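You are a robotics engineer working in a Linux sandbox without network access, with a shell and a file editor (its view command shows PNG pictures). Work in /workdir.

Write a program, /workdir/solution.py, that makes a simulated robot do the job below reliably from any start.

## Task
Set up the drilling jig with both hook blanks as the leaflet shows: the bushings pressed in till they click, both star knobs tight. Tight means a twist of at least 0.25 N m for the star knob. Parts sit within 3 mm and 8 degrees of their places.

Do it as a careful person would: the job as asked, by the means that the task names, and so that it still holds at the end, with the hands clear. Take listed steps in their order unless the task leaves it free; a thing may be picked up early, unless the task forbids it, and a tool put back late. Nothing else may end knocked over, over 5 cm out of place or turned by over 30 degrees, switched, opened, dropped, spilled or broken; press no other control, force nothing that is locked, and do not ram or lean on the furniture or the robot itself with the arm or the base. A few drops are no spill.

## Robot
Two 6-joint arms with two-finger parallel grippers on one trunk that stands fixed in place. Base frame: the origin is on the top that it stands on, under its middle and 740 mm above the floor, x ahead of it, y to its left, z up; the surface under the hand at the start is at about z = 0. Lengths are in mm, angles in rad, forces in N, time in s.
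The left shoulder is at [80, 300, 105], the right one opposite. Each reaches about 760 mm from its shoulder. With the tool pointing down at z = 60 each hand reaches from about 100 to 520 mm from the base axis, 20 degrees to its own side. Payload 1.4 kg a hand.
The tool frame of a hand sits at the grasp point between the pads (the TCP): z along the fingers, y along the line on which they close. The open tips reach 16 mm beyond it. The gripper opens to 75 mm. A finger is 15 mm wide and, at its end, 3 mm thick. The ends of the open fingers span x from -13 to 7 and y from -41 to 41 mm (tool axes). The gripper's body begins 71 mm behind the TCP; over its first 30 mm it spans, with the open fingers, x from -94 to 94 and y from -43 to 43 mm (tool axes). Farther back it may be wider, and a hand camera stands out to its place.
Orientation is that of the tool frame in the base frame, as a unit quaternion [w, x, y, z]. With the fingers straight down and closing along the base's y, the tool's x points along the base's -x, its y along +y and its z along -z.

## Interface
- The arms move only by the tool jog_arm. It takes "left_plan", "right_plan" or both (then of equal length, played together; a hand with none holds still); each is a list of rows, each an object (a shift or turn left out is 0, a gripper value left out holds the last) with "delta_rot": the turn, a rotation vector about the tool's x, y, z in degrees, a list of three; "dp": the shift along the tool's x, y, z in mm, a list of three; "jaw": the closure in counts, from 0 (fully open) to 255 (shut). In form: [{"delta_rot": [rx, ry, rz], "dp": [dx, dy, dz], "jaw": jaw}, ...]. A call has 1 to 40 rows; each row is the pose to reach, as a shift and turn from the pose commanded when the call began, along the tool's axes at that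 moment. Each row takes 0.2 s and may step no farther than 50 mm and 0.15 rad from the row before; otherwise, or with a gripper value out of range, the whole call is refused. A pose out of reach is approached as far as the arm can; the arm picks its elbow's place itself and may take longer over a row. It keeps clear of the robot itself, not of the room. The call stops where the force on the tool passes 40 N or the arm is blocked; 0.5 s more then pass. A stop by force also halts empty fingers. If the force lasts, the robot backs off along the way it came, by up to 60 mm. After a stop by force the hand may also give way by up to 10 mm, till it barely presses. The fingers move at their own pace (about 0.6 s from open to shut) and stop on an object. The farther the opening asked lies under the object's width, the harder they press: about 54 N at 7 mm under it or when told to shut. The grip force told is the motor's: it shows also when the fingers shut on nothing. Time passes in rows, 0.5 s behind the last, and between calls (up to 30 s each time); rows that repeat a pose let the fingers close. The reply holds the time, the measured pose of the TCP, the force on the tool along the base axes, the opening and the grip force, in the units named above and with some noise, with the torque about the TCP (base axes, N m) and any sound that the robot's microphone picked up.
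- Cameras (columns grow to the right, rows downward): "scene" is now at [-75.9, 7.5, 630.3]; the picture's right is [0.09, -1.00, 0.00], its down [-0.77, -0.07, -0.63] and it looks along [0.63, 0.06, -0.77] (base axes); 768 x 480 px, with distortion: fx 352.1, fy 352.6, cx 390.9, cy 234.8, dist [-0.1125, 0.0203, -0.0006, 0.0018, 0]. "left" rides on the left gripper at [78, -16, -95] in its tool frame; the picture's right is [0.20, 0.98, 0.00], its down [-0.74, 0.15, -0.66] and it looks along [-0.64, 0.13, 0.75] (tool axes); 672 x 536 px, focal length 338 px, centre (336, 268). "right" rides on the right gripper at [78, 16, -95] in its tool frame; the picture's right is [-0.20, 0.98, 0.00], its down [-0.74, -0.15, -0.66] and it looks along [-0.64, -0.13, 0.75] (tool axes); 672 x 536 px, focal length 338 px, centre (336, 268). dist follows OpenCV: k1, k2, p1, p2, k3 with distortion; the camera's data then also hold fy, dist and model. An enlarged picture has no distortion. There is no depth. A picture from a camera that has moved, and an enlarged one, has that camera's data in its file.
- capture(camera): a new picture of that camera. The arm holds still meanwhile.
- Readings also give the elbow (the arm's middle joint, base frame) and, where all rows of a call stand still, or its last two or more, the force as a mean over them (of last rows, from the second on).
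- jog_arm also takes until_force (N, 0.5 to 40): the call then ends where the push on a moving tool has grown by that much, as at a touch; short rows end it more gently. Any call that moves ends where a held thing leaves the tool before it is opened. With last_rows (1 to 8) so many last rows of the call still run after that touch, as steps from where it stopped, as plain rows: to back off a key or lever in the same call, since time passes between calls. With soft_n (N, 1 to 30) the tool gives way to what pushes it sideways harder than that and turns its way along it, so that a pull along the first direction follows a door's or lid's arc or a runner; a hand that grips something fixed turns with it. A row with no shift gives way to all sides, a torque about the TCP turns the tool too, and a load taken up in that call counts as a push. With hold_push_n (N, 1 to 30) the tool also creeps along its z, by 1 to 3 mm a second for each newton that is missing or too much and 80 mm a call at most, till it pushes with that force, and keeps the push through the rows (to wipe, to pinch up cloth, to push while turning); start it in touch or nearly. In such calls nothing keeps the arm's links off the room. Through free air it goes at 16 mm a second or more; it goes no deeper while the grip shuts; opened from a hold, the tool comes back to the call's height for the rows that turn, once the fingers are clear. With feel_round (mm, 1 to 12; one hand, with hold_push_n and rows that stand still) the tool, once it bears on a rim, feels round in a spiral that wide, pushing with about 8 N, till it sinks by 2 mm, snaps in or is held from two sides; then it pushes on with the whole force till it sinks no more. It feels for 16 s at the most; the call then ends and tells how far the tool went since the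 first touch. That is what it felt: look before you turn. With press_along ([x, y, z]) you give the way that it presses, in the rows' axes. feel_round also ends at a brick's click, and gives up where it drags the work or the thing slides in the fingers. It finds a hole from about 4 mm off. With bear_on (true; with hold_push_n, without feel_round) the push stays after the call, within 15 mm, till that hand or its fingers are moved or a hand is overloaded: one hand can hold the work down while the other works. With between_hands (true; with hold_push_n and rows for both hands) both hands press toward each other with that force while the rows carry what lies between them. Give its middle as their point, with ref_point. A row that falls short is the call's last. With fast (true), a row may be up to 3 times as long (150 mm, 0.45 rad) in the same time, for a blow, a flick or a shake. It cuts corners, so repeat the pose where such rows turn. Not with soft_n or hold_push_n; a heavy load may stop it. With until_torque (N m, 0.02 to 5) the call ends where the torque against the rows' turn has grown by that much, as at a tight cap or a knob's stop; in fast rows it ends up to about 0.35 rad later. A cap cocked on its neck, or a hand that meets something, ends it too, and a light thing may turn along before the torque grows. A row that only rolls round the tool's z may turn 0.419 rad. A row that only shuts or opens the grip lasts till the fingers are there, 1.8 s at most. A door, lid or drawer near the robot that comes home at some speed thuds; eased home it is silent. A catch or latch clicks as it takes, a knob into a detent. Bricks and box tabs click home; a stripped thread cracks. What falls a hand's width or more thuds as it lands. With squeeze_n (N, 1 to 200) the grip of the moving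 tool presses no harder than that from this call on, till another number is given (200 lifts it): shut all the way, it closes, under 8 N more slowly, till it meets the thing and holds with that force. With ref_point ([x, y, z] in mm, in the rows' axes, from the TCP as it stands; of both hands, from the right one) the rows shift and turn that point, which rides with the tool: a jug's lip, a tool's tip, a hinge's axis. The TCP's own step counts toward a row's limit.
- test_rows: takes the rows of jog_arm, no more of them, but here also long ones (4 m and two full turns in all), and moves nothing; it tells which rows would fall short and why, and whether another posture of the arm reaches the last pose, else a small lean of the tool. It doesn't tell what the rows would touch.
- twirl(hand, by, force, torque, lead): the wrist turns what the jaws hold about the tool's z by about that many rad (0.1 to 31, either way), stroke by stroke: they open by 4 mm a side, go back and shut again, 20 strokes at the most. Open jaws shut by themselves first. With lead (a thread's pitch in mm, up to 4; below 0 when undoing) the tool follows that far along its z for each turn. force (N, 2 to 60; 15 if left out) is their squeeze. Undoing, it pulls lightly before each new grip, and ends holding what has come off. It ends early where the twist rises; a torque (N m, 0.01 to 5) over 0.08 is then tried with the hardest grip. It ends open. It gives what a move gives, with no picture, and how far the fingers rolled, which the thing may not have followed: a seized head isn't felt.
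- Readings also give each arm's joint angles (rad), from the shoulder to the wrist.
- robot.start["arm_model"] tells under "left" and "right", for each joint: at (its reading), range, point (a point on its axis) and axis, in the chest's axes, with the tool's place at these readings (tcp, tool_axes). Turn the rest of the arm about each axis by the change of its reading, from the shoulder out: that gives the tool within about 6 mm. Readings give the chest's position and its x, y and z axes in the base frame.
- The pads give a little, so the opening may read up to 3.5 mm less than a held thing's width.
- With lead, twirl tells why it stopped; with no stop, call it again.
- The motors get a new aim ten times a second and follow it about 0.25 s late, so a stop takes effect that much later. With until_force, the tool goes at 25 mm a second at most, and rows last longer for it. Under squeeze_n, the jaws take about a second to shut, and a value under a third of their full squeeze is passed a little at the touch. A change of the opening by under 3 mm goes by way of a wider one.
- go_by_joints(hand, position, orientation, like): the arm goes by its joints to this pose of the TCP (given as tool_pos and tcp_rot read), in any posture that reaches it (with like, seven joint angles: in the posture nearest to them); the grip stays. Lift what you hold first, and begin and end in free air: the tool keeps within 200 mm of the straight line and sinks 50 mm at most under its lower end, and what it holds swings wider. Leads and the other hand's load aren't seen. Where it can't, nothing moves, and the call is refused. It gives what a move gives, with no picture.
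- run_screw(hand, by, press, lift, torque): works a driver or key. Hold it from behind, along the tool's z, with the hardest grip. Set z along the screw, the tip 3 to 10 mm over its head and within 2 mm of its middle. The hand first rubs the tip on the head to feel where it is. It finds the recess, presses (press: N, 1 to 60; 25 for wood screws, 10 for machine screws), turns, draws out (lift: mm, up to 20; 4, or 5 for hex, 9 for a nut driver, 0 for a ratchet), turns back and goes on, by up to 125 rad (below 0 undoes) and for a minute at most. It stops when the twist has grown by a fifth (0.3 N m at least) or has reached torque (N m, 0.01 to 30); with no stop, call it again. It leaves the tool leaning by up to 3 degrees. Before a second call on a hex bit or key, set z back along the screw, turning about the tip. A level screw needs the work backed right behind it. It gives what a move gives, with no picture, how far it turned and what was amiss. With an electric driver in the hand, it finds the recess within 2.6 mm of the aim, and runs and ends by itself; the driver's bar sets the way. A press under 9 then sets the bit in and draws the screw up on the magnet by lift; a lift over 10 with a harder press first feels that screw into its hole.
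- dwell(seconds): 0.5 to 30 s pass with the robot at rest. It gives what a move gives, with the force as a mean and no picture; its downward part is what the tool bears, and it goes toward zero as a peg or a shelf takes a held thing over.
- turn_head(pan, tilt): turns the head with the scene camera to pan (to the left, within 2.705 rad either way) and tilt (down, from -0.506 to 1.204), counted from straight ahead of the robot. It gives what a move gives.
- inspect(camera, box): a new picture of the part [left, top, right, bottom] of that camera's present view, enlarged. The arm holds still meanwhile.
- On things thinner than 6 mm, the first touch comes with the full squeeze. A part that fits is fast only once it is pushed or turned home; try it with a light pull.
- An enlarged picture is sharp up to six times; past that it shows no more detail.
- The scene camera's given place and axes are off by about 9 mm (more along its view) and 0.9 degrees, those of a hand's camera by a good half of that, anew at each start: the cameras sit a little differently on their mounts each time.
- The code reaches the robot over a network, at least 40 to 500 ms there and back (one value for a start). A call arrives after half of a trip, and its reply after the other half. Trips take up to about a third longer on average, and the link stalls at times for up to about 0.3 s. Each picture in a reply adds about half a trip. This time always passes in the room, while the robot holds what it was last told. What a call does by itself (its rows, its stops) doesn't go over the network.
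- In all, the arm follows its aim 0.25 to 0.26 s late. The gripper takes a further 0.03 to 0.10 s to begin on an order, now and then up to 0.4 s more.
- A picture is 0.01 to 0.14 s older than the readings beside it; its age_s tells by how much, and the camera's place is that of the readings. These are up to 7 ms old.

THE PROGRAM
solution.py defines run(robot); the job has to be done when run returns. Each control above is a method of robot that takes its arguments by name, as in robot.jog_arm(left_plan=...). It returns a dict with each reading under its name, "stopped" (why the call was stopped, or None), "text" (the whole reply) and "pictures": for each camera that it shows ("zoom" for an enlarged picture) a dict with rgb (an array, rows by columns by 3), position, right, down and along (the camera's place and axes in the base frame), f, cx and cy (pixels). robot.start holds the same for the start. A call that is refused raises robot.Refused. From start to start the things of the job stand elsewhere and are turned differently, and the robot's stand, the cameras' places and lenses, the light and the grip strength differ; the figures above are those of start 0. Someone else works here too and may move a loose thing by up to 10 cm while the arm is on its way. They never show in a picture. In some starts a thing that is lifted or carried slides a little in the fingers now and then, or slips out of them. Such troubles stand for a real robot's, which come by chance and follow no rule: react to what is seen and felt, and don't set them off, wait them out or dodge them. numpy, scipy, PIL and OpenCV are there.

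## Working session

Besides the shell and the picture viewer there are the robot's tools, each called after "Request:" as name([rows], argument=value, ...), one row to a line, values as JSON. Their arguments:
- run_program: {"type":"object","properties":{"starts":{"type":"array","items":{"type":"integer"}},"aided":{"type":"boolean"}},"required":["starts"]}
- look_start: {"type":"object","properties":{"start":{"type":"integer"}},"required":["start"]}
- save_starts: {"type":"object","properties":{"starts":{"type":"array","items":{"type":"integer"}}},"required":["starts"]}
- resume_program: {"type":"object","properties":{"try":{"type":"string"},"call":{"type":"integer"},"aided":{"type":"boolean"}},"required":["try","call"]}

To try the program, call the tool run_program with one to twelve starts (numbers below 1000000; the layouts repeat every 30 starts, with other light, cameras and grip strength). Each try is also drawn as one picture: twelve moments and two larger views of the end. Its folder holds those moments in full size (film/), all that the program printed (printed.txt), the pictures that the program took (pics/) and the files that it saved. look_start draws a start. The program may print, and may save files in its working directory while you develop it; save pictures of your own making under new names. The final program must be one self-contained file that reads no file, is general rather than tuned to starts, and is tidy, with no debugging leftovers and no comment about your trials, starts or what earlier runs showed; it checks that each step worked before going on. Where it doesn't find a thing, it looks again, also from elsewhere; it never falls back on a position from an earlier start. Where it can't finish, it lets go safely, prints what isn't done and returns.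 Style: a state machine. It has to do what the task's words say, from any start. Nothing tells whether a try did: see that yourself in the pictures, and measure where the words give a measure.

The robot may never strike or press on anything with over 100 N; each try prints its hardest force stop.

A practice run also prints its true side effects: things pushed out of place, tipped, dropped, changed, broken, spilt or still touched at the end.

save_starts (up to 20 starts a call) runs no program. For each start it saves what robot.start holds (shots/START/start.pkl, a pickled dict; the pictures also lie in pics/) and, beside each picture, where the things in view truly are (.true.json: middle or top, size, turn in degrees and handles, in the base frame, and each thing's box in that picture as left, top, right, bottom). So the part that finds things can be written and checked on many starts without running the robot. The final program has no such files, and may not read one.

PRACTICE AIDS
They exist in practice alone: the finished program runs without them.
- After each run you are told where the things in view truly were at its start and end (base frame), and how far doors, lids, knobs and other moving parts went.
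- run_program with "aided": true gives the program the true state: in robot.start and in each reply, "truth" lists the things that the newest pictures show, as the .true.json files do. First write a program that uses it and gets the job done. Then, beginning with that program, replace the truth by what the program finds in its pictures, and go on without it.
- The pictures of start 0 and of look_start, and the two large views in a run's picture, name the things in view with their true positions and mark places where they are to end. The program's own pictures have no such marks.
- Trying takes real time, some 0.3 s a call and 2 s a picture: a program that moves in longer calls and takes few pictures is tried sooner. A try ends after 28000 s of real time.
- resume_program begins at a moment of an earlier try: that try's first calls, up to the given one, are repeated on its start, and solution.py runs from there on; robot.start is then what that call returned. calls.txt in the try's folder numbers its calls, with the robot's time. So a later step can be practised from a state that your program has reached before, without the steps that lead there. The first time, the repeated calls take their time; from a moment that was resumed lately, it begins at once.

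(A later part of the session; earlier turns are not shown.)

```bash
cd /workdir && cat src/f_arm.py
```

```text
# ---------------------------------------------------------------------------
# The arms: their kinematics, the errors of their readings, and their moves
# ---------------------------------------------------------------------------

LOWER = np.array([-2.583, -1.536, 0.5, -1.536, 0.035, -2.059])
UPPER = np.array([3.019, 2.059, 3.054, 1.536, 3.107, 2.059])
PARKED = np.array([0, -0.45, 1.2, 0, 90 * DEG, 0])
UPPER_ARM, FOREARM, FOREARM_RISE, KNUCKLE = 264.0, 245.0, 60.0, 74.0
WRIST_TO_TOOL = shift(-44, 0, -166.3) @ turn(Y, 180 * DEG)
FOREARM_POINTS = lattice((100, -40, -10), (285, 40, 95), 60)
KNUCKLE_POINTS = lattice((-40, -40, -105), (40, 40, 0), 55)
# The robot keeps these spheres of the hand (centre, radius) off these upright axes (x, y, top).
HAND_SPHERES = np.array([(-35, 0, -56, 137), (91, -17, -86, 76)], float)
TRUNK_AXES = np.array([(60, 300, 75), (60, -300, 75), (0, 0, 50)], float)
ROW_SHIFT, ROW_TURN = 44.0, 0.132

# Margins (sideways, below) for the fingertips, the fingers and all that is bulkier.
TIGHT = ((2, 0.8), (4, 2.5), (8, 5))
EASY = ((6, 0.8), (10, 5), (20, 14))
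WIDE = ((14, 14), (14, 14), (20, 16))


def links(side, q):
    """The frames of the upper arm, forearm, knuckle and tool, from the arm's pedestal."""
    q = np.moveaxis(q, -1, 0)
    shoulder = turn(Z, -side * q[0]) @ shift(20) @ turn(Y, q[1])
    elbow = shoulder @ shift(z=UPPER_ARM) @ turn(Y, q[2] - 90 * DEG)
    knuckle = elbow @ shift(FOREARM, 0, FOREARM_RISE) @ turn(Y, q[3] - 90 * DEG)
    wrist = knuckle @ shift(z=-KNUCKLE) @ turn(X, side * (q[4] - 90 * DEG)) @ turn(Z, side * q[5])
    return shoulder, elbow, knuckle, wrist @ WRIST_TO_TOOL


def joints_for(side, tool):
    """The inverse of links; a pose that is too far gives an elbow beyond its limit."""
    wrist = tool @ inv(WRIST_TO_TOOL)
    x, y, z = np.moveaxis(wrist[..., :3, 3], -1, 0)
    swing = np.arctan2(y, x)
    M = turn(Z, -swing) @ wrist
    pitch, spin = np.arctan2(M[..., 0, 2], M[..., 2, 2]), np.arctan2(M[..., 1, 0], M[..., 1, 1])
    roll = -np.arcsin(np.clip(M[..., 1, 2], -1, 1))
    out, up = np.hypot(x, y) - 20 + KNUCKLE * np.sin(pitch), z + KNUCKLE * np.cos(pitch)
    fore = math.hypot(FOREARM, FOREARM_RISE)
    bend = np.arccos(np.clip((out ** 2 + up ** 2 - UPPER_ARM ** 2 - fore ** 2) / (2 * UPPER_ARM * fore), -1, 1))
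    lift = np.arctan2(out, up) - np.arctan2(fore * np.sin(bend), UPPER_ARM + fore * np.cos(bend))
    elbow = bend + math.atan2(FOREARM_RISE, FOREARM)
    return np.stack([-side * swing, lift, elbow, pitch + math.pi - lift - elbow, 90 * DEG + side * roll, side * spin], -1)


def withdrawn(tool, rise):
    """The tool raised between its own pads, so that they slide past what they flank."""
    way = UP - tool[:3, 1] * tool[2, 1]
    return pose(way * rise / way[2]) @ tool


class Link:
    """Calls the robot and keeps its latest readings."""

    def __init__(self, robot):
        self.robot, self.readings = robot, dict(robot.start)
        self.clicks = self.pops = 0

    def call(self, control, **arguments):
        try:
            reply = getattr(self.robot, control)(**arguments)
        except self.robot.Refused as refusal:
            raise Trouble(f'{control} was refused: {refusal}') from refusal
        self.readings.update(reply)
        heard = str(reply.get('heard'))
        self.clicks += 'snap' in heard or 'click' in heard
        self.pops += 'pop' in heard
        return reply

    def capture(self, camera):
        return self.call('capture', camera=camera)['pictures'][camera]

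    def enlarge(self, camera, box):
        return self.call('inspect', camera=camera, box=[int(edge) for edge in box])['pictures']['zoom']


class Kinematics:
    """Where an arm's tool truly is, learnt from what its camera sees.

    The errors are a shift and a tilt of the pedestal and an offset of each joint.
    """

    DOUBT = np.r_[15, 15, 12, np.array([1.2, 1.2, 1.2, 0.5, 0.5, 2.8, 2.8, 2.8]) * DEG]
    SCATTER = np.repeat([0.7, 0.2 * DEG], 3)

    def __init__(self, side, site):
        self.side, self.site = side, site
        self.errors, self.covariance = np.zeros(11), np.diag(self.DOUBT ** 2)
        self.sightings = []

    def frames(self, q, errors=None):
        errors = self.errors if errors is None else errors
        return [self._pedestal(errors) @ T for T in links(self.side, q + errors[5:])]

    def joints(self, tool):
        return joints_for(self.side, inv(self._pedestal(self.errors)) @ tool) - self.errors[5:]

    def doubt(self, q):
        """The standard error of the tool's pose, in mm and degrees."""
        rates = self._rates(q[None], self.frames(q[None])[-1])[1][0]
        return np.sqrt(np.diag(rates @ self.covariance @ rates.T) + 2 * self.SCATTER ** 2) / np.repeat([1, DEG], 3)

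    def learn(self, q, tool, information):
        weight = information @ inv(np.eye(6) + np.diag(self.SCATTER ** 2) @ information)
        self.sightings = [s for s in self.sightings if np.abs(s[0] - q).max() > 0.08] + [(q, tool, weight)]
        joints, tools, weights = map(np.array, zip(*self.sightings))
        for attempt in range(5):
            misses, rates = self._rates(joints, tools)
            outlying = np.einsum('ni,nij,nj->n', misses, weights, misses) / 20 if attempt > 1 else np.zeros(len(joints))
            trusted = weights / (1 + outlying)[:, None, None]
            self.covariance = inv(np.einsum('nia,nij,njb->ab', rates, trusted, rates) + np.diag(self.DOUBT ** -2))
            slope = np.einsum('nia,nij,nj->a', rates, trusted, misses) + self.errors / self.DOUBT ** 2
            self.errors = self.errors - self.covariance @ slope

    def _pedestal(self, errors):
        return self.site @ pose(errors[:3], rot_matrix((*errors[3:5], 0)))

    def _rates(self, joints, tools):
        def misses(errors):
            T = self.frames(joints, errors)[-1]
            return np.hstack([T[:, :3, 3] - tools[:, :3, 3], rot_vector(T @ inv(tools))])

        now = misses(self.errors)
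        return now, np.stack([(misses(self.errors + 1e-5 * step) - now) / 1e-5 for step in np.eye(11)], -1)


class Arm:
    def __init__(self, link, name, side):
        self.link, self.name, self.side = link, name, side
        self.stand = shift(60, 300 * side, 105)
        self.model = Kinematics(side, self.stand)
        right, along = np.array([0.2028 * side, 0.9792, 0]), np.array([-0.643, 0.1332 * side, 0.7542])
        axes = Rotation.from_matrix(np.stack([right, np.cross(along, right), along], 1)).as_matrix()
        self.mount = pose((78, -16 * side, -95), axes)
        self.trim = np.eye(4)       # what the latest picture adds to the model, near where it was taken
        self.held, self.hold = None, None
        self.mishaps = []           # poses of the tool at which something went wrong

    # State

    @property
    def reading(self):
        rotation = Rotation.from_quat(np.roll(self.link.readings[f'{self.name}_tcp_rot'], -1)).as_matrix()
        return inv(self.stand) @ pose(self.link.readings[f'{self.name}_tool_pos'], rotation)

    @property
    def joints(self):
        return joints_for(self.side, self.reading)

    @property
    def tool(self):
        return self.model.frames(self.joints)[-1] @ self.trim

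    @property
    def width(self):
        return self.link.readings[f'{self.name}_gripper_width']

    @property
    def twist(self):
        return abs(self.link.readings[f'{self.name}_torque'][Z])

    def solve(self, tool):
        return self.model.joints(tool @ inv(self.trim))

    def slack(self, q):
        """How far the tightest joint is from its limit, both as it is read and as it truly stands."""
        offsets = self.model.errors[5:]
        return np.minimum(q + np.minimum(offsets, 0) - LOWER, UPPER - q - np.maximum(offsets, 0)).min(-1)

    def sighted(self, tool, information):
        self.model.learn(self.joints, tool, information)
        self.trim = inv(self.model.frames(self.joints)[-1]) @ tool

    def hand_bodies(self):
        fingers = {f'finger {s}': (FINGERS[s, s == self.side], self.tool @ shift(y=s * self.width / 2)) for s in BOTH}
        return {**fingers, 'finger root': (PALM, self.tool)}

    def limb_bodies(self, count=len(LIMBS)):
        return {f'{self.name} limb {k}': body for k, body in enumerate(zip(LIMBS[:count], self.model.frames(self.joints)))}

    def room(self, terrain, q, opening, margins, load=None):
        """By how much the arm clears the terrain and the robot's own body in each of these postures."""
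        _, elbow, knuckle, tool = self.model.frames(q)
        tool = tool @ self.trim
        groups = [*zip([tool] * 3, hand_points(self.side, opening), margins),
                  (elbow, FOREARM_POINTS, margins[2]), (knuckle, KNUCKLE_POINTS, margins[2])]
        if load is not None:
            groups.append((tool, load, margins[0]))
        rooms = [terrain.room(apply(T, points), *margin) for T, points, margin in groups]
        return np.min([*rooms, self.body_room(q) - margins[0][0]], 0)

    def body_room(self, q):
        """How far the hand is from where the robot would hold it back from its trunk."""
        centres = apply(self.stand @ links(self.side, q)[-1], HAND_SPHERES[:, :3] * (1, self.side, 1))[..., None, :]
        aside, over = norm(centres[..., :2] - TRUNK_AXES[:, :2], axis=-1), np.maximum(centres[..., Z] - TRUNK_AXES[:, Z], 0)
        return (np.hypot(aside, over) - HAND_SPHERES[:, 3:]).min((-1, -2))

    # Moves

    def jog(self, postures, jaw=None, may_touch=False, **guards):
        """Run through the postures, one row each. Tells whether the call was stopped."""
        origin, targets = self.reading, links(self.side, np.reshape(postures, (-1, 6)))[-1]
        while len(targets):
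            steps = inv(origin) @ targets[:40]
            count = np.argmax(np.r_[gap(steps, np.eye(4))[1] > 2.9, True])
            rows = [{'dp': T[:3, 3].tolist(), 'delta_rot': (rot_vector(T) / DEG).tolist()} for T in steps[:count]]
            if jaw is not None:
                rows[0]['jaw'] = round(255 * (1 - jaw / FULL_OPENING))
            reply = self.link.call('jog_arm', **{f'{self.name}_plan': rows}, **guards)
            if self.held:
                self.held.pose = self.tool @ self.hold
            if 'out of reach' in reply['text']:
                raise Trouble(f'the {self.name} arm fell short')
            if reply['stopped']:
                if not may_touch:
                    raise Trouble(f'the {self.name} arm was stopped: {reply["stopped"]}')
                return True
            origin, targets = targets[count - 1], targets[count:]
        return False

    def glide(self, *goals, pace=30.0, **options):
        """Move the tool in straight lines, by at most so many mm a row."""
        tools = [self.tool]
        for goal in goals:
            distance, angle = gap(tools[-1], goal)
            tools.extend(between(tools[-1], goal, max(1, math.ceil(max(distance / pace, angle / 0.1)))))
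        postures = self.solve(np.array(tools[1:]))
        if self.slack(postures).min() < min(0.012, self.slack(self.joints) - 0.005):
            raise NoWay(f'the {self.name} arm cannot reach there')
        return self.jog(postures, **options)

    def rise(self, height, **options):
        """Raise the tool between its own pads, leaning it no more than the joints' limits ask."""
        goal = withdrawn(self.tool, height)
        leans = sorted(lattice((-0.4, -0.4, -0.08), (0.4, 0.4, 0.08), 0.04), key=norm)
        goals = (about(goal[:3, 3], lean) @ goal for lean in leans)
        self.glide(next((T for T in goals if self.slack(self.solve(T)) > 0.03), goal), **options)

    def settle(self, goal, within=0.4):
        """Make up for what friction has kept the arm short of its goal."""
        distance, angle = gap(self.tool, goal)
        if distance > within or angle > within * DEG:
            self.glide(goal)

    def press(self, force, postures):
        """Bear straight down while running through the postures."""
        self.jog(postures, may_touch=True, hold_push_n=force, press_along=(-self.tool[2, :3]).tolist())

    def spiral(self, centre, radius, rounds, swing=0.0):
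        """Postures that circle in to a pose, swinging to and fro about the upright if asked.

        They leave each joint in the middle of its friction and backlash.
        """
        radii = np.linspace(radius, 0.5, 6 * rounds)
        offsets = radii[:, None] * np.tile(ring(circle(1, count=6), 0), (rounds, 1))
        swings = swing * radii / radius * np.sin(np.arange(len(radii)) * 90 * DEG)
        tools = [about(centre[:3, 3], UP * angle, offset) @ centre for angle, offset in zip(swings, offsets)]
        return self.solve(np.array([*tools, centre]))

    def set_jaw(self, opening, **options):
        self.jog([self.joints], jaw=opening, **options)

    def above(self, tool, rise):
        postures = self.postures_above(tool, rise)
        if not len(postures):
            raise NoWay(f'the {self.name} arm cannot reach there')
        return postures[0]

    def postures_above(self, tool, rise):
        """Reachable postures that much higher than the pose, the least changed first."""
        inward = (self.model.site[:3, 3] - tool[:3, 3]) * (1, 1, 0)
        inward /= norm(inward)
        changes = sorted(((lean, pull) for lean in (0, 8, 16, 24, 34, 46, -12, -24) for pull in (0, 30, 80, -40)),
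                         key=lambda change: abs(change[0]) / 10 + abs(change[1]) / 20)
        q = self.solve(np.array([about(tool[:3, 3], np.cross(UP, inward) * lean * DEG, inward * pull + UP * rise) @ tool
                                 for lean, pull in changes]))
        return q[(self.slack(q) > 0.06) & (self.body_room(q) > 4)]

    def travel(self, goal, terrain, jaw=None):
        """Go to a posture, over whatever lies on the way."""
        opening = max(self.width, jaw or 0)
        load = apply(self.hold, self.held.kind.bulk) if self.held else None

        def room(a, b, margins):
            return self.room(terrain, np.linspace(a, b, 2 + int(np.abs(a - b).max() / 0.015)), opening, margins, load)

        def ways_up(q):
            tool, ways = self.model.frames(q)[-1] @ self.trim, [q]
            floor = min(room(q, q, TIGHT)[0], 0) - 0.5
            for height in (110, 135, 165, 200, 250, 300):
                if height > tool[2, 3] + 10:
                    ways += [via for via in self.postures_above(tool, height - tool[2, 3])[:6] if room(q, via, TIGHT).min() > floor][:2]
            return ways

        start = self.joints
        ends = ways_up(goal)
        routes = [(start, up, *corner, down, goal) for up in ways_up(start) for down in ends
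                  for corner in ([], [np.r_[down[0], up[1:]]], [np.r_[up[0], down[1:]]])]
        for route in sorted(routes, key=lambda way: np.sum(np.abs(np.diff(way, axis=0)).max(1) ** 0.9)):
            if all(room(a, b, WIDE).min() > 0 for a, b in zip(route[1:-2], route[2:-1])):
                return self.follow(route[1:], jaw=jaw)
        raise NoWay(f'the {self.name} arm finds no clear way')

    def follow(self, route, **options):
        """Move the joints evenly from each posture of the route to the next."""
        postures = [self.joints]
        for q in route:
            tools = links(self.side, np.linspace(postures[-1], q, 21))[-1]
            distance, angle = gap(tools[:-1], tools[1:])
            count = math.ceil(20 * max(distance.max() / ROW_SHIFT, angle.max() / ROW_TURN) - 0.01)
            postures.extend(np.linspace(postures[-1], q, count + 1)[1:])
        if np.abs(route[-1] - postures[0]).max() > 0.3:
            self.trim = np.eye(4)
        self.jog(postures[1:] or postures, **options)
```

```bash
cd /workdir && cat src/j_job.py
```

```text
# ---------------------------------------------------------------------------
# The job
# ---------------------------------------------------------------------------

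State = enum.Enum('State', 'ORIENT SURVEY CHOOSE SEARCH EXAMINE APPROACH GRASP CARRY SET_DOWN INSERT '
                           'CHECK PRESS RUN_DOWN TIGHTEN RECOVER GIVE_UP FINISH END')

PATIENCE = 14       # how often a state may come up within one step of the leaflet
HEAD_POSES = ((0.0, 0.86), (0.2, 0.8), (-0.2, 0.8), (0.0, 0.95))
SPIRALS = ((3.0, 3), (3.8, 4), (4.6, 5), (5.6, 6))     # radius and rounds
ASTRAY = 7.0        # a part this far beside its seat is aimed anew
TIGHT_TWIST = 0.55  # as read, which leaves room for the joints' friction in the reading


def vantage(arm, bearing, radius, height, spin):
    """A posture with the fingers down, given from the arm's pedestal."""
    foot = pose(arm.model.site[:3, 3] * (1, 1, 0))
    return arm.above(foot @ turn(Z, bearing) @ shift(radius, 0, height) @ turn(Z, spin) @ turn(Y, 180 * DEG), 0)


def screwed(knob, angle):
    """The displacement of a knob that is turned down its stud by an angle, or by each of many."""
    spin = turn(Z, -angle)
    spin[..., Z, 3] = -LEAD * angle
    return pose(knob[:3, 3]) @ spin @ pose(-knob[:3, 3])


class Job:
    def __init__(self, robot):
        self.link, self.world = Link(robot), World()
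        self.arms = [Arm(self.link, 'left', 1), Arm(self.link, 'right', -1)]
        self.sight = Sight(self.link, self.world, self.arms)
        self.seat = self.part = self.planner = self.transfer = self.arm = None
        self.oriented = False
        self.hovers = 0     # how often the grip has been changed on the way to a part
        self.visits = Counter()

    def run(self, state=State.ORIENT):
        while state is not State.END:
            self.visits[state] += 1
            if self.visits[state] > PATIENCE:
                state = State.GIVE_UP
            try:
                state = getattr(self, state.name.lower())()
            except Trouble as trouble:
                print(f'{state.name.lower()}: {trouble}')
                self.note_mishap(state)
                state = State.RECOVER

    # States

    def orient(self):
        """Find the board and the leaflet, and learn the errors of each arm."""
        for arm in self.arms:
            arm.follow([PARKED], jaw=FULL_OPENING)
        self.sight.locate_board(*HEAD_POSES[(self.visits[State.ORIENT] - 1) % len(HEAD_POSES)])
        for arm in self.arms:
            outward = self.world.things['base'].pose[:3, 3] - arm.model.site[:3, 3]
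            for spin in (40 * DEG, -40 * DEG):
                arm.travel(vantage(arm, math.atan2(outward[Y], outward[X]), 240, 150, spin * arm.side), self.world.terrain())
                if not arm.model.sightings:
                    self.sight.locate_fingers(arm)
                self.sight.look(arm)
            if not arm.model.sightings:
                raise Trouble(f'the {arm.name} camera does not show the board')
            self.park(arm)
        self.oriented = True
        return State.SURVEY

    def survey(self):
        """Look over the whole table for the loose parts."""
        self.use(None)
        self.sight.survey()
        return State.CHOOSE

    def choose(self):
        """Take the next seat of the leaflet, and a loose part and a grip for it.

        A pop is the sound of a bushing that leaves its catch, so the bushings then come up again.
        """
        if self.link.pops:
            self.link.pops = 0
            for seat in self.world.seats:
                if seat.kind is BUSHING:
                    seat.done = seat.fast = False
        self.seat = next((seat for seat in self.world.seats if not seat.done), None)
        if not self.seat:
            return State.TIGHTEN
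        if self.seat.part:
            return State.RUN_DOWN if self.seat.kind is KNOB else State.PRESS
        parts = self.world.loose(self.seat.kind)
        if not parts:
            return State.SEARCH
        if self.part not in parts:
            self.part = max(parts, key=lambda part: part.pose[Y, 3])
        self.planner = Planner(self.world, self.arms, self.part, self.seat)
        self.transfer, self.hovers = self.planner.transfer(), 0
        return State.APPROACH if self.transfer else State.EXAMINE

    def search(self):
        """Look with the hands' cameras where the scene camera cannot see."""
        kind = self.seat.kind
        for radius, spins, bearings in ((190, (75, -75), (-35, 35)), (330, (0,), (-70, -35, 0, 35, 70))):
            for arm in self.arms[::-1]:
                self.use(arm)
                for bearing, spin in itertools.product(bearings, spins):
                    with contextlib.suppress(NoWay):
                        arm.travel(vantage(arm, bearing * DEG, radius, 190, spin * DEG), self.world.terrain())
                        self.sight.take_stock([self.sight.look(arm)], kind, arm)
                    if self.world.loose(kind):
                        return State.CHOOSE
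        print(f'No {kind.name} is to be seen.')
        return State.SURVEY if self.visits[State.SEARCH] < 3 else State.GIVE_UP

    def examine(self):
        """Look closely, each time from another side, at a part for which no grip has been found."""
        arm, tool = self.planner.pointing(self.part.pose[:3, 3], 110, FULL_OPENING, range(-45, 46, 15))
        arm.mishaps.append(tool)
        self.use(arm).travel(arm.solve(tool), self.world.terrain(), FULL_OPENING)
        self.sight.locate(arm, self.part)
        return State.CHOOSE

    def approach(self):
        """Hover over the part and locate it closely; the best grip may then be another."""
        part, earlier = self.part, self.transfer
        arm = self.use(earlier.arm)
        arm.travel(arm.above(earlier.pick, part.kind.clearance(part.pose) + 35), self.world.terrain(), earlier.opening)
        self.sight.locate(arm, part)
        self.hovers += 1
        self.transfer = self.planner.transfer(earlier, 2 * self.hovers ** 2)
        if not self.transfer:
            return State.EXAMINE
        distance, angle = gap(self.transfer.pick, earlier.pick)
        same = self.transfer.arm is arm and self.transfer.opening == earlier.opening
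        return State.GRASP if same and distance < 20 and angle < 25 * DEG else State.APPROACH

    def grasp(self):
        """Go down to the part, shut the fingers on it and lift it."""
        arm, part, grip = self.arm, self.part, self.transfer.grip
        rise, on_part = part.kind.clearance(part.pose), inv(part.pose) @ self.transfer.pick
        arm.glide(withdrawn(self.transfer.pick, rise))
        slant = 0.2 if np.abs(part.pose[Z, :3]).max() > 0.9999 else 2
        if not self.sight.refit(arm, self.sight.close_up(arm, part), part, (2, 2, 0.3 + slant / 3, slant, slant, 2)):
            return State.APPROACH
        pick = part.pose @ on_part
        arm.settle(withdrawn(pick, rise), 3)
        if arm.glide(pick, pace=8, may_touch=True, until_force=14) and gap(arm.tool, pick)[0] > 4:
            raise Trouble(f'the fingers met something on their way to the {part.kind.name}')
        arm.settle(pick, 1.5)
        arm.set_jaw(0)
        if not self.grips_part():
            raise Trouble(f'the fingers shut to {arm.width:.1f} mm on the {part.kind.name}')
        arm.held, arm.hold = part, turn(Z, self.transfer.skew) @ inv(arm.tool) @ part.pose
        arm.rise(rise, pace=12)
        self.sight.check_hold(arm)
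        return State.CARRY

    def carry(self):
        """Bring the part over its seat, or over the place where it is to be put down."""
        arm, final = self.arm, self.transfer.final
        goal = self.over_seat(self.seat.entry + 6) if final else shift(z=15) @ self.transfer.put
        arm.travel(arm.above(goal, 8), self.world.terrain(without=self.part))
        arm.glide(goal, pace=10)
        return State.INSERT if final else State.SET_DOWN

    def set_down(self):
        """Put the part on the ground, to be taken up with another grip."""
        arm, part = self.arm, self.part
        self.sight.look(arm)
        self.sight.check_hold(arm)
        drop = self.planner.terrain.room(apply(part.pose, part.kind.shape.vertices), 0, 0)
        arm.glide(shift(z=-drop) @ arm.tool, pace=5, may_touch=True, until_force=8)
        self.let_go()
        return State.CHOOSE

    def insert(self):
        """Feel the part into the mouth of its seat, and push it down."""
        arm, seat, part = self.arm, self.seat, self.part
        clicks = self.link.clicks
        self.aim()
        if not (self.find_mouth() and self.slide_down()):
            arm.rise(max(seat.entry - self.misfit(part.pose)[1], 0) + 8, pace=6)
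            if self.visits[State.INSERT] % 4 == 0:
                raise Trouble(f'the {seat.name} does not go in from this grip')
            return State.INSERT
        if part.kind is BUSHING:
            seat.fast = self.click_home(clicks, (10,))
        if part.kind is KNOB:
            self.start_thread()
        self.let_go()
        return State.CHECK

    def check(self):
        """See whether the part sits in its seat."""
        arm, seat, part = self.arm, self.seat, self.part
        rest = seat.let_go if part.kind is KNOB else 0
        left_at, goal = part.pose, shift(z=rest) @ part.kind.nearest_twin(self.world.seat_pose(seat), part.pose)
        part.pose = goal
        view = self.sight.look(arm)
        self.locate_jig(view)
        # A blank's outline tells little of its height, but one that is too high would seem to lie aside.
        doubt = (2, 2, 0.3, 0.5, 0.5, 2) if part.kind is BLANK else (1.5, 1.5, 2.5, 2, 2, 2)
        seen = self.sight.refit(arm, view if part.kind.long else self.sight.close_up(arm, part), part, doubt)
        aside, above = self.misfit(part.pose)
        if not seat.fast and (not seen or aside > 3 or above > rest + (7 if part.kind is BUSHING else 3)):
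            print(f'The {seat.name} is not in its place yet.')
            part.pose = part.pose if seen else left_at
            self.sight.locate(arm, part)
            return State.CHOOSE
        part.pose = pose((*part.pose[:2, 3], goal[Z, 3])) @ turn(Z, heading(part.pose))
        seat.part = part
        # A bushing that stays flush under the fingertips' push has clicked unheard.
        presses = self.visits[State.PRESS]
        if part.kind is KNOB or part.kind is BUSHING and not seat.fast and not (presses and above < min(presses, 2.5)):
            return State.CHOOSE
        return self.step_done()

    def press(self):
        """Push a bushing home with the shut fingertips."""
        seat, part = self.seat, self.seat.part
        self.part, self.planner = part, Planner(self.world, self.arms, part, seat)
        arm, tool = self.planner.pointing(part.pose[:3, 3] + UP * part.kind.size[Z] / 2, TIP, 0, range(-24, 25, 8))
        tool = tool @ shift(-1)
        self.use(arm).travel(arm.above(tool, 25), self.world.terrain(), 0)
        self.sight.look(arm)
        arm.glide(shift(z=6) @ tool, pace=8)
        arm.settle(shift(z=6) @ tool, 1)
        clicks = self.link.clicks
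        seat.fast = self.click_home(clicks, (4, 10, 18, 28))
        arm.rise(30, pace=10)
        arm.set_jaw(FULL_OPENING / 2)
        seat.part = None
        return State.CHECK

    def run_down(self):
        """Screw a knob down to just over the bar, which would tip if only one knob bore on it."""
        self.wind(self.seat, self.height_of(self.seat) - 0.9)
        return self.step_done() if self.height_of(self.seat) < 3.5 else State.RUN_DOWN

    def tighten(self):
        """Tighten the knobs in turn, till neither gives any more."""
        knobs = [seat for seat in self.world.seats[::-1] if seat.kind is KNOB]
        self.seat = next((seat for seat in knobs if not seat.fast), None)
        if not self.seat:
            return State.FINISH
        angle, tight = self.wind(self.seat, max(self.height_of(self.seat), 0) + 2.5, home=True)
        if angle > 0.6:
            for seat in knobs:
                seat.fast = False
        self.seat.fast = tight and self.height_of(self.seat) < 2.5
        return State.CHOOSE

    def recover(self):
        """Get the hand clear, put down what it holds, and look at the table anew."""
        if not self.oriented:
            return State.ORIENT
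        arm = self.arm
        if arm and arm.held and self.grips_part():
            buried = -self.planner.terrain.room(apply(self.part.pose, self.part.kind.bulk), 2, 8)
            arm.rise(max(buried, 0), pace=8)
            self.transfer = self.planner.way_out(self.transfer)
            return State.CARRY
        if arm and arm.held:
            self.world.remove(arm.held)
            arm.held = None
        if arm:
            arm.set_jaw(min(max(arm.width + 12, 30), FULL_OPENING), may_touch=True)
            if arm.tool[Z, 3] < 110:
                arm.rise(25, pace=8, may_touch=True)
        return State.SURVEY

    def give_up(self):
        """Lower what is held till it touches, let go and draw back."""
        arm = self.arm
        with contextlib.suppress(Trouble):
            if arm and arm.held:
                arm.glide(shift(z=-arm.held.kind.lowest(arm.held.pose)) @ arm.tool, pace=5, may_touch=True, until_force=10)
        with contextlib.suppress(Trouble):
            if arm and arm.held:
                self.let_go()
        return State.FINISH

    def finish(self):
        """Take the hands clear and report."""
        with contextlib.suppress(Trouble):
            self.use(None)
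        undone = [f'the {seat.name} is not ' + ('in place' if not seat.part else 'tight' if seat.kind is KNOB else 'pressed home')
                  for seat in self.world.seats if not seat.done or seat.kind is KNOB and not seat.fast]
        print(f'Not done: {"; ".join(undone)}.' if undone else 'The jig is set up.')
        return State.END

    # Parts of the states

    def step_done(self):
        self.seat.done = True
        for record in (self.visits, self.sight.phantoms, *(arm.mishaps for arm in self.arms)):
            record.clear()
        return State.CHOOSE

    def note_mishap(self, state):
        """Make the next try differ from the one that failed."""
        if self.transfer and state in (State.APPROACH, State.GRASP):
            self.transfer.arm.mishaps.append(self.transfer.pick)
        elif state in (State.CARRY, State.SET_DOWN, State.INSERT) and self.grips_part():
            self.arm.mishaps.append(self.transfer.put)

    def park(self, arm):
        if np.abs(arm.joints - PARKED).max() > 0.1:
            arm.travel(PARKED, self.world.terrain(), jaw=FULL_OPENING)

    def use(self, arm):
        """Only one arm works at a time."""
        for other in self.arms:
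            if other is not arm:
                self.park(other)
        self.arm = arm
        return arm

    def grips_part(self):
        return -5.5 < self.arm.width - self.transfer.grip.pinch.width < 3

    def let_go(self):
        arm, part = self.arm, self.part
        arm.held = None
        arm.set_jaw(self.transfer.opening)
        arm.rise(part.kind.clearance(part.pose), pace=10)
        arm.follow([arm.above(arm.tool, 20)])

    def over_seat(self, height):
        """The tool's pose that holds the part so high over its seat."""
        goal = self.part.kind.nearest_twin(self.world.seat_pose(self.seat), self.transfer.put @ self.arm.hold)
        return shift(z=height) @ goal @ inv(self.arm.hold)

    def misfit(self, T):
        """By how much a pose of the part lies, at most, beside and over its seat."""
        kind = self.part.kind
        miss = apply(T, kind.bulk) - apply(kind.nearest_twin(self.world.seat_pose(self.seat), T), kind.bulk)
        return norm(miss[:, :2], axis=1).max(), miss[:, Z].max()

    def height_of(self, seat):
        return (seat.part.pose - self.world.seat_pose(seat))[Z, 3]

    def locate_jig(self, view):
        """The jig has some play in its cleats, and each part in the jig."""
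        world, sideways = self.world, (0.7, 0.7, 0.02, 0.01, 0.01, 0.3)
        self.sight.refit(self.arm, view, world.things['base'], sideways, riders=world.seated())
        if self.seat.host != 'base':
            self.sight.refit(self.arm, view, world.host(self.seat), sideways)

    def aim(self):
        """Steer the part close over its seat."""
        arm, seat = self.arm, self.seat
        for _ in range(3):
            arm.jog(arm.spiral(arm.tool, *SPIRALS[0]), may_touch=True)
            self.locate_jig(self.sight.look(arm))
            self.sight.check_hold(arm)
            goal = self.over_seat(seat.entry + 5)
            distance, angle = gap(goal, arm.tool)
            if distance < 5 and angle * self.part.kind.radius < 3:
                break
            arm.glide(goal, pace=8)

    def find_mouth(self):
        """Circle on the rim with a light touch, aiming anew after each spiral. Tells whether the part has entered."""
        arm, seat = self.arm, self.seat
        centre = self.over_seat(seat.entry + 1.5)
        for spiral in SPIRALS:
            arm.press(1.5, arm.spiral(centre, *spiral))
            borne = self.sight.borne_pose(arm)
            aside, above = self.misfit(borne)
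            if aside > ASTRAY or above < seat.entry - 2.4:
                return aside <= ASTRAY
            move = self.part.kind.nearest_twin(self.world.seat_pose(seat), borne) @ inv(borne)
            middle = borne[:3, 3]
            centre = about(middle, UP * heading(move), (apply(move, middle) - middle) * (1, 1, 0)) @ arm.tool
        return False

    def slide_down(self):
        """Push the part on, wriggling it past whatever it catches on. Tells whether it is near its place."""
        arm, seat, stalls, stalled = self.arm, self.seat, 0, False
        while stalls < 3:
            height, swing = arm.tool[Z, 3], (2 + stalls) * DEG if seat.kind.long else 0
            arm.press(1.5 if stalled else 4, arm.spiral(arm.tool, 2 + 1.5 * stalls, 2 + stalls, swing))
            stalled = height - arm.tool[Z, 3] < 1.5
            stalls += stalled
            if self.misfit(self.part.pose)[1] < seat.let_go + 2.5 + 2 * stalls:
                break
        aside, above = self.misfit(self.sight.borne_pose(arm))
        return aside < ASTRAY and above < min(seat.entry - 2.4, seat.let_go + 8)

    def click_home(self, clicks, forces):
        """Press ever harder till one more click is heard, then ease off. Tells whether it was heard."""
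        arm = self.arm
        for force in forces:
            if self.link.clicks == clicks:
                arm.press(force, [arm.joints] * 6)
        arm.press(1.5, [arm.joints] * 5)
        return self.link.clicks > clicks

    def start_thread(self):
        """Give the held knob its first turn, as far as the wrist allows."""
        arm = self.arm
        postures = arm.solve(screwed(self.part.pose, np.arange(1, 13) * STROKE_STEP) @ arm.tool)
        arm.jog(postures[np.cumprod(arm.slack(postures) > 0.06) > 0], may_touch=True, until_torque=0.35)

    def wind(self, seat, depth, home=False):
        """Screw a knob down by a depth, or till it resists. Tells how far it turned, and if it was turned home."""
        knob, terrain = seat.part, self.world.terrain(without=seat.part)
        arm, stroke = plan_stroke(sorted(self.arms, key=lambda arm: arm is not self.arm), terrain, knob.pose)
        self.use(arm).travel(arm.above(knob.pose @ stroke[0], 35), self.world.terrain(), KNOB_OPENING)
        self.locate_jig(self.sight.look(arm))
        knob.pose = pose((*self.world.seat_pose(seat)[:2, 3], knob.pose[Z, 3]), knob.pose[:3, :3])
        arm.glide(knob.pose @ stroke[0], pace=8)
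        step = STROKE_STEP / 2 if home else STROKE_STEP
        wanted, turned, ended = depth / LEAD, 0.0, False
        for _ in range(40):
            arm.set_jaw(0)
            if not 30 < arm.width < 44:
                raise Trouble(f'the fingers shut to {arm.width:.1f} mm on the {seat.name}')
            angles = np.arange(0, min((len(stroke) - 2) * STROKE_STEP, wanted - turned) + step, step)
            tools = screwed(knob.pose, angles) @ arm.tool
            if arm.jog(arm.solve(tools[1:]), may_touch=True, until_torque=0.4):
                ended = not home or self.strain_knob(knob)
            angle = angles[np.argmin(gap(tools, arm.tool)[1])]
            knob.pose, turned = shift(z=-LEAD * angle) @ knob.pose, turned + angle
            arm.set_jaw(KNOB_OPENING, may_touch=True)
            if ended or turned > wanted - step:
                break
            arm.jog(arm.solve(knob.pose @ stroke[:round(angle / STROKE_STEP) + 1:2])[::-1], fast=True)
        arm.rise(35, pace=12)
        self.sight.look(arm)
        if not self.sight.refit(arm, self.sight.close_up(arm, knob), knob, (0.7, 0.7, 2, 0.1, 0.1, 8), spins=KNOB.spins):
            raise Trouble(f'the {seat.name} is not seen on its stud')
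        return turned, ended

    def strain_knob(self, knob):
        """Turn on by small steps, reading the twist at rest. Tells whether it has become tight."""
        arm = self.arm
        for _ in range(10):
            posture = arm.solve(screwed(knob.pose, 0.03) @ arm.tool)
            if arm.twist > TIGHT_TWIST or arm.slack(posture) < 0.02:
                break
            arm.jog([posture], may_touch=True)
        return arm.twist > TIGHT_TWIST


def run(robot):
    Job(robot).run()
```

```bash
cd /workdir && cat src/g_plan.py src/e_world.py src/i_sight.py
```

```text
# ---------------------------------------------------------------------------
# Planning: which arm takes a part by which grip, and where it is put down on
# the way if no single grip brings it to its seat
# ---------------------------------------------------------------------------

@dataclass
class Transfer:
    arm: Arm
    grip: Grip
    pick: np.ndarray    # poses of the tool
    put: np.ndarray
    final: bool
    skew: float         # by how much the shutting fingers have to turn the part square

    @property
    def opening(self):
        return self.grip.pinch.opening(self.skew)


class Planner:
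    RELAY_COST = 12.0
    SKEWS = np.array([0, 15, -15, 30, -30]) * DEG

    def __init__(self, world, arms, part, seat):
        self.arms, self.part, self.kind = arms, part, part.kind
        self.terrain = world.terrain(without=part)
        self.tools = np.array([grip.tool for grip in self.kind.grips])
        self.costs = np.array([grip.cost for grip in self.kind.grips])
        fit = np.array([not grip.pinch.cost and -grip.tool[2, 2] > math.cos(31 * DEG) for grip in self.kind.grips])
        costs, self.puts = self.holds(shift(z=seat.let_go) @ world.seat_pose(seat), seat.entry + 6 - seat.let_go)
        self.onward = np.where(fit, costs, math.inf)
        self.final = np.isfinite(self.onward)
        self.has_relays = False

    def holds(self, T, rise=None, skew=0.0):
        """For each arm and grip: what it costs to hold the part at T and a little higher, and the tool's pose."""
        rise = rise or self.kind.clearance(T)
        tools = (T @ self.kind.twins)[:, None] @ (self.tools @ turn(Z, skew))
        openings = np.array([grip.pinch.opening(skew) for grip in self.kind.grips])
        steep, askew = -tools[..., 2, 2], np.abs(tools[..., 2, 1])
        usable = (steep > 0.6) & (askew < 0.55) & ((openings < FULL_OPENING) | (skew == 0))
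        upright = np.where(usable, self.costs + 9 * (1 - steep) + 12 * askew ** 2, math.inf)
        costs = np.array([upright] * len(self.arms))
        for arm, cost in zip(self.arms, costs):
            for opening in np.unique(openings):
                live = np.isfinite(cost) & (openings == opening)
                cost[live] += self.strain(arm, tools[live], rise, opening)
        twin, grips = costs.argmin(1), np.arange(len(self.tools))
        return costs.min(1), tools[twin, grips]

    def strain(self, arm, tools, rise, opening):
        q = arm.solve(tools)
        higher = arm.solve(shift(z=rise) @ tools)
        free, clear = (np.minimum(measure(q), measure(higher)) for measure in (arm.slack, arm.body_room))
        cost = 3 * np.maximum(1 - free / 0.3, 0) ** 2 + 2 * np.maximum(12 - clear, 0) + 0.05 * np.abs(q[:, 5])
        cost[(free < 0.07) | (clear < 3)] = math.inf
        for mishap in arm.mishaps:
            distance, angle = gap(tools, mishap)
            cost += 8 * np.exp(-(distance / 40) ** 2 - (angle / (20 * DEG)) ** 2)
        for margins, penalty in ((TIGHT, math.inf), (EASY, 2.0)):
            live = np.isfinite(cost)
            cost[live] += np.where(arm.room(self.terrain, q[live], opening, margins) < 0, penalty, 0)
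        return cost

    def pointing(self, point, distance, opening, leans):
        """The arm and the pose of its tool that best point the fingers at a point from a distance."""
        leaned = turn(Y, math.pi + np.array(leans) * DEG) @ shift(z=-distance)
        tools = (pose(point) @ turn(Z, LEANS[::2])[:, None] @ leaned).reshape(-1, 4, 4)
        costs = np.array([self.strain(arm, tools, 25, opening) for arm in self.arms]) + 20 * (1 + tools[:, 2, 2])
        if not np.isfinite(costs).any():
            raise NoWay(f'no hand can get over the {self.kind.name}')
        arm, best = np.unravel_index(costs.argmin(), costs.shape)
        return self.arms[arm], tools[best]

    def resting_places(self):
        """Poses on free, level ground in which the part would stay."""
        upright = self.part.pose[2, 2] > 0.3
        for x, y in lattice((-200, -330), (100, 330), 55):
            for number, rest in enumerate(self.kind.rests[:1] if upright else self.kind.rests):
                for yaw in [0] if self.kind.round and number == 0 else range(0, 360, 30):
                    T = shift(x, y) @ turn(Z, yaw * DEG) @ rest
                    ground = self.terrain.height(apply(T, self.kind.bulk * (0.6 if self.kind.long else 1.2))).min()
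                    if ground < BOARD_TOP + 1 and self.terrain.height(apply(T, self.kind.bulk), 18).max() < ground + 1:
                        yield shift(z=ground - self.kind.lowest(T)) @ T

    def add_relays(self):
        """Work back from the seat, through the resting places, to the cost of going on with each grip."""
        self.has_relays = True
        holds = [self.holds(T) for T in self.resting_places()]
        if not holds:
            return
        picks, tools = map(np.array, zip(*holds))
        # A part that is let go a little askew still falls into its resting pose.
        index = np.arange(len(self.tools)).reshape(-1, len(LEANS))
        near = np.array([np.roll(index, steps, 1).ravel() for steps in (0, 1, -1, 2, -2)])
        options = picks[:, :, near] + np.array([0, 2, 2, 4, 4])[:, None]
        puts, leaned = options.min(2), near[options.argmin(2), np.arange(len(self.tools))]
        for _ in range(3):
            totals = puts + (picks + self.onward).min((1, 2))[:, None, None] + self.RELAY_COST
            for arm, grip in np.argwhere(totals.min(0) < self.onward):
                place = totals[:, arm, grip].argmin()
                self.onward[arm, grip], self.final[arm, grip] = totals[place, arm, grip], False
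                self.puts[arm, grip] = tools[place, arm, leaned[place, arm, grip]]

    def transfer(self, earlier=None, loyalty=0.0):
        """The best next transfer, if there is any. Changing an earlier choice costs up to the loyalty."""
        costs, picks = map(np.array, zip(*(self.holds(self.part.pose, skew=skew) for skew in self.SKEWS)))
        costs += 55 * np.abs(self.SKEWS)[:, None, None]
        if earlier:
            same = np.array([arm is earlier.arm for arm in self.arms])[:, None]
            costs += loyalty * np.where(same, np.minimum(gap(picks, earlier.pick)[1], 0.6), 1)
        if (costs + self.onward).min() > self.RELAY_COST + 2 and not self.has_relays:
            self.add_relays()
        costs += self.onward
        if not np.isfinite(costs).any():
            return None
        skew, arm, grip = best = np.unravel_index(costs.argmin(), costs.shape)
        return Transfer(self.arms[arm], self.kind.grips[grip], picks[best], self.puts[arm, grip],
                        bool(self.final[arm, grip]), self.SKEWS[skew])

    def way_out(self, transfer):
        """The transfer, changed so that it ends with the held part put down nearby, or where it came from."""
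        arm, kind = transfer.arm, self.kind
        tools = np.array([T @ kind.twins @ inv(arm.hold) for T in self.resting_places()]).reshape(-1, 4, 4)
        tools = tools[tools[:, 2, 2] < -0.5]
        distance, angle = gap(tools, arm.tool)
        costs = self.strain(arm, shift(z=2) @ tools, 30, transfer.opening) + distance / 100 + angle
        put = tools[costs.argmin()] if np.isfinite(costs).any() else transfer.pick
        return Transfer(arm, transfer.grip, transfer.pick, put, False, transfer.skew)


STROKE_STEP = 7.5 * DEG
KNOB_OPENING = 54.0


def plan_stroke(arms, terrain, knob):
    """The arm and the grips, in the knob's frame, of the longest clockwise stroke. Earlier arms are preferred."""
    yaws = turn(Z, -np.arange(96) * STROKE_STEP)
    best, merit = None, 3
    for rank, arm in enumerate(arms):
        for grip in (grip for grip in KNOB.grips if grip.cost == 0 and -grip.tool[2, 2] > 0.9):
            q = arm.solve(knob @ yaws @ grip.tool)
            free = (arm.slack(q) > 0.08) & (arm.room(terrain, q, KNOB_OPENING, EASY) > 0)
            for start, end in np.flatnonzero(np.diff(np.r_[0, free, 0])).reshape(-1, 2):
                worth = end - start - 8 * rank - 30 * abs(grip.tool[2, 0])
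                if worth > merit:
                    best, merit = (arm, (yaws @ grip.tool)[start:end]), worth
    if not best:
        raise Trouble('no arm can turn the knob')
    return best

# ---------------------------------------------------------------------------
# What is where
# ---------------------------------------------------------------------------

class World:
    """The things in the room, as far as they are known."""

    def __init__(self):
        self.things = {}
        self.seats = leaflet_steps()
        for name, shape in (('table', TABLE), ('board', BOARD), ('fittings', FITTINGS)):
            self.add(name, shape, np.eye(4))
        self.add('base', BASE, BASE_PLACE)

    def add(self, name, shape, T, kind=None):
        self.things[name] = Thing(name, shape, T, kind)
        return self.things[name]

    def add_part(self, kind, T):
        name = next(name for k in range(99) if (name := f'{kind.name} {k}') not in self.things)
        return self.add(name, kind.shape, T, kind)

    def remove(self, thing):
        del self.things[thing.name]

    def bodies(self, without=None):
        return {name: (thing.shape, thing.pose) for name, thing in self.things.items() if thing is not without}

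    def seated(self):
        return [seat.part for seat in self.seats if seat.part]

    def loose(self, kind=None):
        return [thing for thing in self.things.values()
                if thing.kind and kind in (None, thing.kind) and thing not in self.seated()]

    def landmarks(self):
        return ['board', 'fittings', 'base', *(part.name for part in self.seated() if not part.kind.round)]

    def host(self, seat):
        return next((other.part for other in self.seats if other.name == seat.host), self.things['base'])

    def seat_pose(self, seat):
        return self.host(seat).pose @ seat.place

    def missing(self, kind):
        return len(self.loose(kind)) < sum(seat.kind is kind and not seat.part for seat in self.seats)

    def terrain(self, without=None):
        return Terrain({**self.bodies(without), 'surrounds': (SURROUNDS, np.eye(4))})


class Terrain:
    """The height of everything, as seen from far above."""

    EYE, CELL = 20000.0, 2.0

    def __init__(self, bodies):
        picture = {'rgb': np.zeros((680, 440, 3)), 'f': self.EYE / self.CELL, 'cx': 240, 'cy': 340}
        self.view = View(picture, shift(z=self.EYE) @ turn(X, 180 * DEG))
        nearness = np.maximum(Drawing(self.view, bodies).nearness, 1 / self.EYE)
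        self.maps = {0: (self.EYE - 1 / nearness.astype(float)).astype(np.float32)}

    def height(self, points, margin=0):
        """The highest ground within the margin of each point, sideways; the lowest for a margin below zero."""
        if margin not in self.maps:
            disc = cv2.getStructuringElement(cv2.MORPH_ELLIPSE, (2 * round(abs(margin) / self.CELL) + 1,) * 2)
            self.maps[margin] = (cv2.dilate if margin > 0 else cv2.erode)(self.maps[0], disc)
        scale = self.view.f / (self.EYE - points[..., 2])
        u = np.clip(points[..., 0] * scale + self.view.centre[0] + 0.5, 0, self.view.width - 1)
        v = np.clip(self.view.centre[1] + 0.5 - points[..., 1] * scale, 0, self.view.height - 1)
        return self.maps[margin][v.astype(int), u.astype(int)]

    def room(self, points, sideways, below):
        """By how much the lowest of the points clears the margins; below zero it does not."""
        return (points[..., 2] - self.height(points, sideways)).min(-1) - below



# ---------------------------------------------------------------------------
# Looking
# ---------------------------------------------------------------------------

SCENE_SIZE = (768, 480)
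FAINT, FAIR, SURE = 0.2, 0.42, 0.65     # scores of a find
SEEN = 0.5      # the least support with which a fit counts
BACKLASH = (2.5, 2.5, 2, 0.55, 0.55, 0.55)    # the least doubt of a hand's pose, in mm and degrees


class Sight:
    """Takes pictures and keeps the world and the arms' models true to them."""

    def __init__(self, link, world, arms):
        self.link, self.world, self.arms = link, world, arms
        self.wide = {}      # the latest whole view of each camera
        self.phantoms = []  # places where a closer look showed no part

    def bodies(self, arm=None, without=None):
        """All that an arm's camera, or else the scene camera, may show."""
        robot = {name: body for each in self.arms for name, body in each.limb_bodies(2 if each is arm else 4).items()}
        if arm and arm.held:
            arm.held.pose = arm.tool @ arm.hold
        return {**self.world.bodies(without), **robot, **(arm.hand_bodies() if arm else {})}

    def closer(self, camera, point, radius):
        """An enlarged picture of what lies within the radius of a point."""
        view = self.wide[camera]
        middle, depth = view.project(point)
        size = np.array([view.width, view.height])
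        half = size / 2 * np.clip(2 * radius * view.f / depth / view.height, 1 / 6, 1)
        middle = np.clip(middle, half, size - half)
        return View(self.link.enlarge(camera, (*(middle - half), *(middle + half))), view.pose)

    # The scene camera; the arms must be parked

    def locate_board(self, pan, tilt):
        """Fix the scene camera, the robot and the leaflet in the frame of the board."""
        self.link.call('turn_head', pan=pan, tilt=tilt)
        picture = self.link.enlarge('scene', (0, 0, *SCENE_SIZE))
        axes = Rotation.from_matrix(np.stack([picture['right'], picture['down'], picture['along']], 1))
        given = pose(picture['position'], axes.as_matrix())
        view = self.wide['scene'] = View(picture, given)
        view.pose = inv(find_board(view)) @ given
        fit = align([view], World().bodies(), ['board', 'fittings', 'base'], (0, 0, 0), (10, 10, 10, 1, 1, 1.5), riders=['table'])
        if fit.support < SEEN:
            raise Trouble('the build board is not in view')
        view.pose = inv(fit.move) @ view.pose
        facing = turn(Z, heading(view.pose @ inv(given)))
        robot = pose((view.pose[:3, 3] - apply(facing, given[:3, 3])) * (1, 1, 0)) @ facing
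        self.place_robot(robot)
        bodies, feet = self.bodies(), [f'{arm.name} foot' for arm in self.arms]
        fit = align([view], bodies, feet, robot[:3, 3], (8, 8, 0.01, 0.01, 0.01, 0.8), riders=set(bodies) - set(World().things))
        if fit.support > SEEN:
            self.place_robot(fit.move @ robot)
        self.world.add('leaflet', LEAFLET, find_leaflet(view, self.bodies(without=self.world.things.get('leaflet'))))

    def place_robot(self, T):
        self.world.add('post', POST, T)
        for arm in self.arms:
            arm.model.site = T @ arm.stand
            self.world.add(f'{arm.name} pedestal', PEDESTAL, arm.model.site)
            self.world.add(f'{arm.name} foot', FOOT, arm.model.site)

    def survey(self):
        """Find the loose parts anew. A part that was seen before and is hidden now is kept."""
        world = self.world
        ahead = apply(world.things['post'].pose, (310, 0, 0))[X]
        views = [self.closer('scene', np.array([ahead, y, BOARD_TOP]), 215) for y in (320, 0, -320)]
        earlier = world.loose()
        for part in earlier:
            world.remove(part)
        for kind in KINDS:
            self.take_stock(views, kind)
        for part in earlier:
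            if self.is_missing(part.kind, part.pose):
                world.add_part(part.kind, part.pose)

    def take_stock(self, views, kind, arm=None):
        """Add the missing parts of a kind that the views show, after a closer look at any doubtful one."""
        def finds(view, *near):
            return Finder(view, kind, self.bodies(arm), self.world.terrain()).finds(*near)

        def trust(find):
            return find.score - 0.12 * sum(norm(find.pose[:3, 3] - place) < 25 for place in self.phantoms)

        found = [find for view in views if self.world.missing(kind) for find in finds(view)]
        for find in sorted(found, key=trust, reverse=True):
            if trust(find) > FAINT and self.is_missing(kind, find.pose):
                if find.score < SURE:
                    view = self.closer(arm.name if arm else 'scene', find.pose[:3, 3], kind.radius + 25)
                    find = max([find, *finds(view, find.pose, kind.radius + 8)], key=trust)
                if trust(find) > FAIR:
                    self.world.add_part(kind, find.pose)

    def is_missing(self, kind, T):
        """Whether a part at this pose is one that is needed and not known yet."""
        return self.world.missing(kind) and all(gap(part.pose, T)[0] > kind.size[Y] for part in self.world.loose(kind))

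    # The cameras on the hands

    def capture(self, arm):
        self.wide[arm.name] = View(self.link.capture(arm.name), arm.tool @ arm.mount)
        return self.wide[arm.name]

    def close_up(self, arm, thing, margin=12):
        self.wide[arm.name].pose = arm.tool @ arm.mount
        return self.closer(arm.name, thing.pose[:3, 3], thing.kind.radius + margin)

    def locate_fingers(self, arm):
        """Find out how the camera sits on its hand."""
        view, bodies = self.capture(arm), arm.hand_bodies()
        fit = align([view], bodies, ['finger 1', 'finger -1'], view.pose[:3, 3], (5, 5, 5, 0.3, 0.3, 0.3), riders=bodies)
        if fit.support < SEEN:
            raise Trouble(f'the {arm.name} camera does not show its fingers')
        arm.mount = inv(fit.move @ arm.tool) @ view.pose

    def register(self, arm, view, doubt):
        """The fit of the board and the jig in a view from the hand, if it can be trusted."""
        fit = align([view], self.bodies(arm), self.world.landmarks(), arm.tool[:3, 3], doubt,
                    riders=self.world.bodies(without=arm.held))
        return fit if fit.support > (0.62 if doubt[0] > 4 else SEEN) and fit.count > 80 else None

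    def look(self, arm):
        """A picture from the hand, with the hand located by the board and the jig in it."""
        view = self.capture(arm)
        fit = self.register(arm, view, np.clip(arm.model.doubt(arm.joints), BACKLASH, (12, 12, 10, 3.5, 3.5, 3.5)))
        if fit:
            arm.sighted(inv(fit.move) @ arm.tool, fit.information)
            view.pose = arm.tool @ arm.mount
        return view

    def locate(self, arm, part):
        """Find a loose part from the hand that hovers near it; it may have been moved."""
        def find(view, within):
            finder = Finder(view, part.kind, self.bodies(arm, without=part), self.world.terrain(without=part))
            finds = [find for find in finder.finds(part.pose, within) if find.score > 0.75 * FAIR]
            part.pose = finds[0].pose if finds else part.pose
            return bool(finds)

        view = self.look(arm)
        seen = find(view, 140)
        if not part.kind.long:
            view = self.close_up(arm, part, 20)
            seen = find(view, part.kind.radius + 8)
        if not (seen or self.refit(arm, view, part, (2, 2, 2, 5, 5, 4), least=0.7)):
            self.phantoms.append(part.pose[:3, 3])
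            self.world.remove(part)
            raise Trouble(f'the {part.kind.name} is not where it was seen')

    def refit(self, arm, view, thing, sigma, axes=np.eye(3), riders=(), spins=(np.eye(4),), least=SEEN):
        """Move a thing to where the view shows it, if it does; it may have made any of the spins."""
        bodies, names = self.bodies(arm), [rider.name for rider in riders]
        fit, spin = max(((align([view], {**bodies, thing.name: (thing.shape, thing.pose @ spin)}, [thing.name],
                                thing.pose[:3, 3], sigma, axes, names), spin) for spin in spins), key=lambda pair: pair[0].support)
        if fit.support > least:
            thing.pose = thing.pose @ spin
            for moved in (thing, *riders):
                moved.pose = fit.move @ moved.pose
            if thing is arm.held:
                arm.hold = inv(arm.tool) @ thing.pose
        return fit.support > least

    def check_hold(self, arm):
        """Find out how the part lies in the fingers."""
        view = self.close_up(arm, arm.held)
        for _ in range(4):
            before = arm.hold
            if not any(self.refit(arm, view, arm.held, sigma, arm.tool[:3, :3])
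                       for sigma in ((2, 0.6, 1.5, 2, 3, 1.5), (6, 1, 5, 4, 12, 3))):
                raise Trouble(f'the {arm.held.kind.name} is not seen in the fingers')
            if gap(before, arm.hold)[0] < 0.8:
                break

    def borne_pose(self, arm):
        """Where the held part is while it bears on something, so that the arm yields unseen by its readings."""
        view = self.capture(arm)
        fit = self.register(arm, view, BACKLASH)
        self.refit(arm, view, arm.held, (0.7, 0.3, 0.7, 1, 2, 0.5), arm.tool[:3, :3])
        return (inv(fit.move) if fit else np.eye(4)) @ arm.held.pose
```

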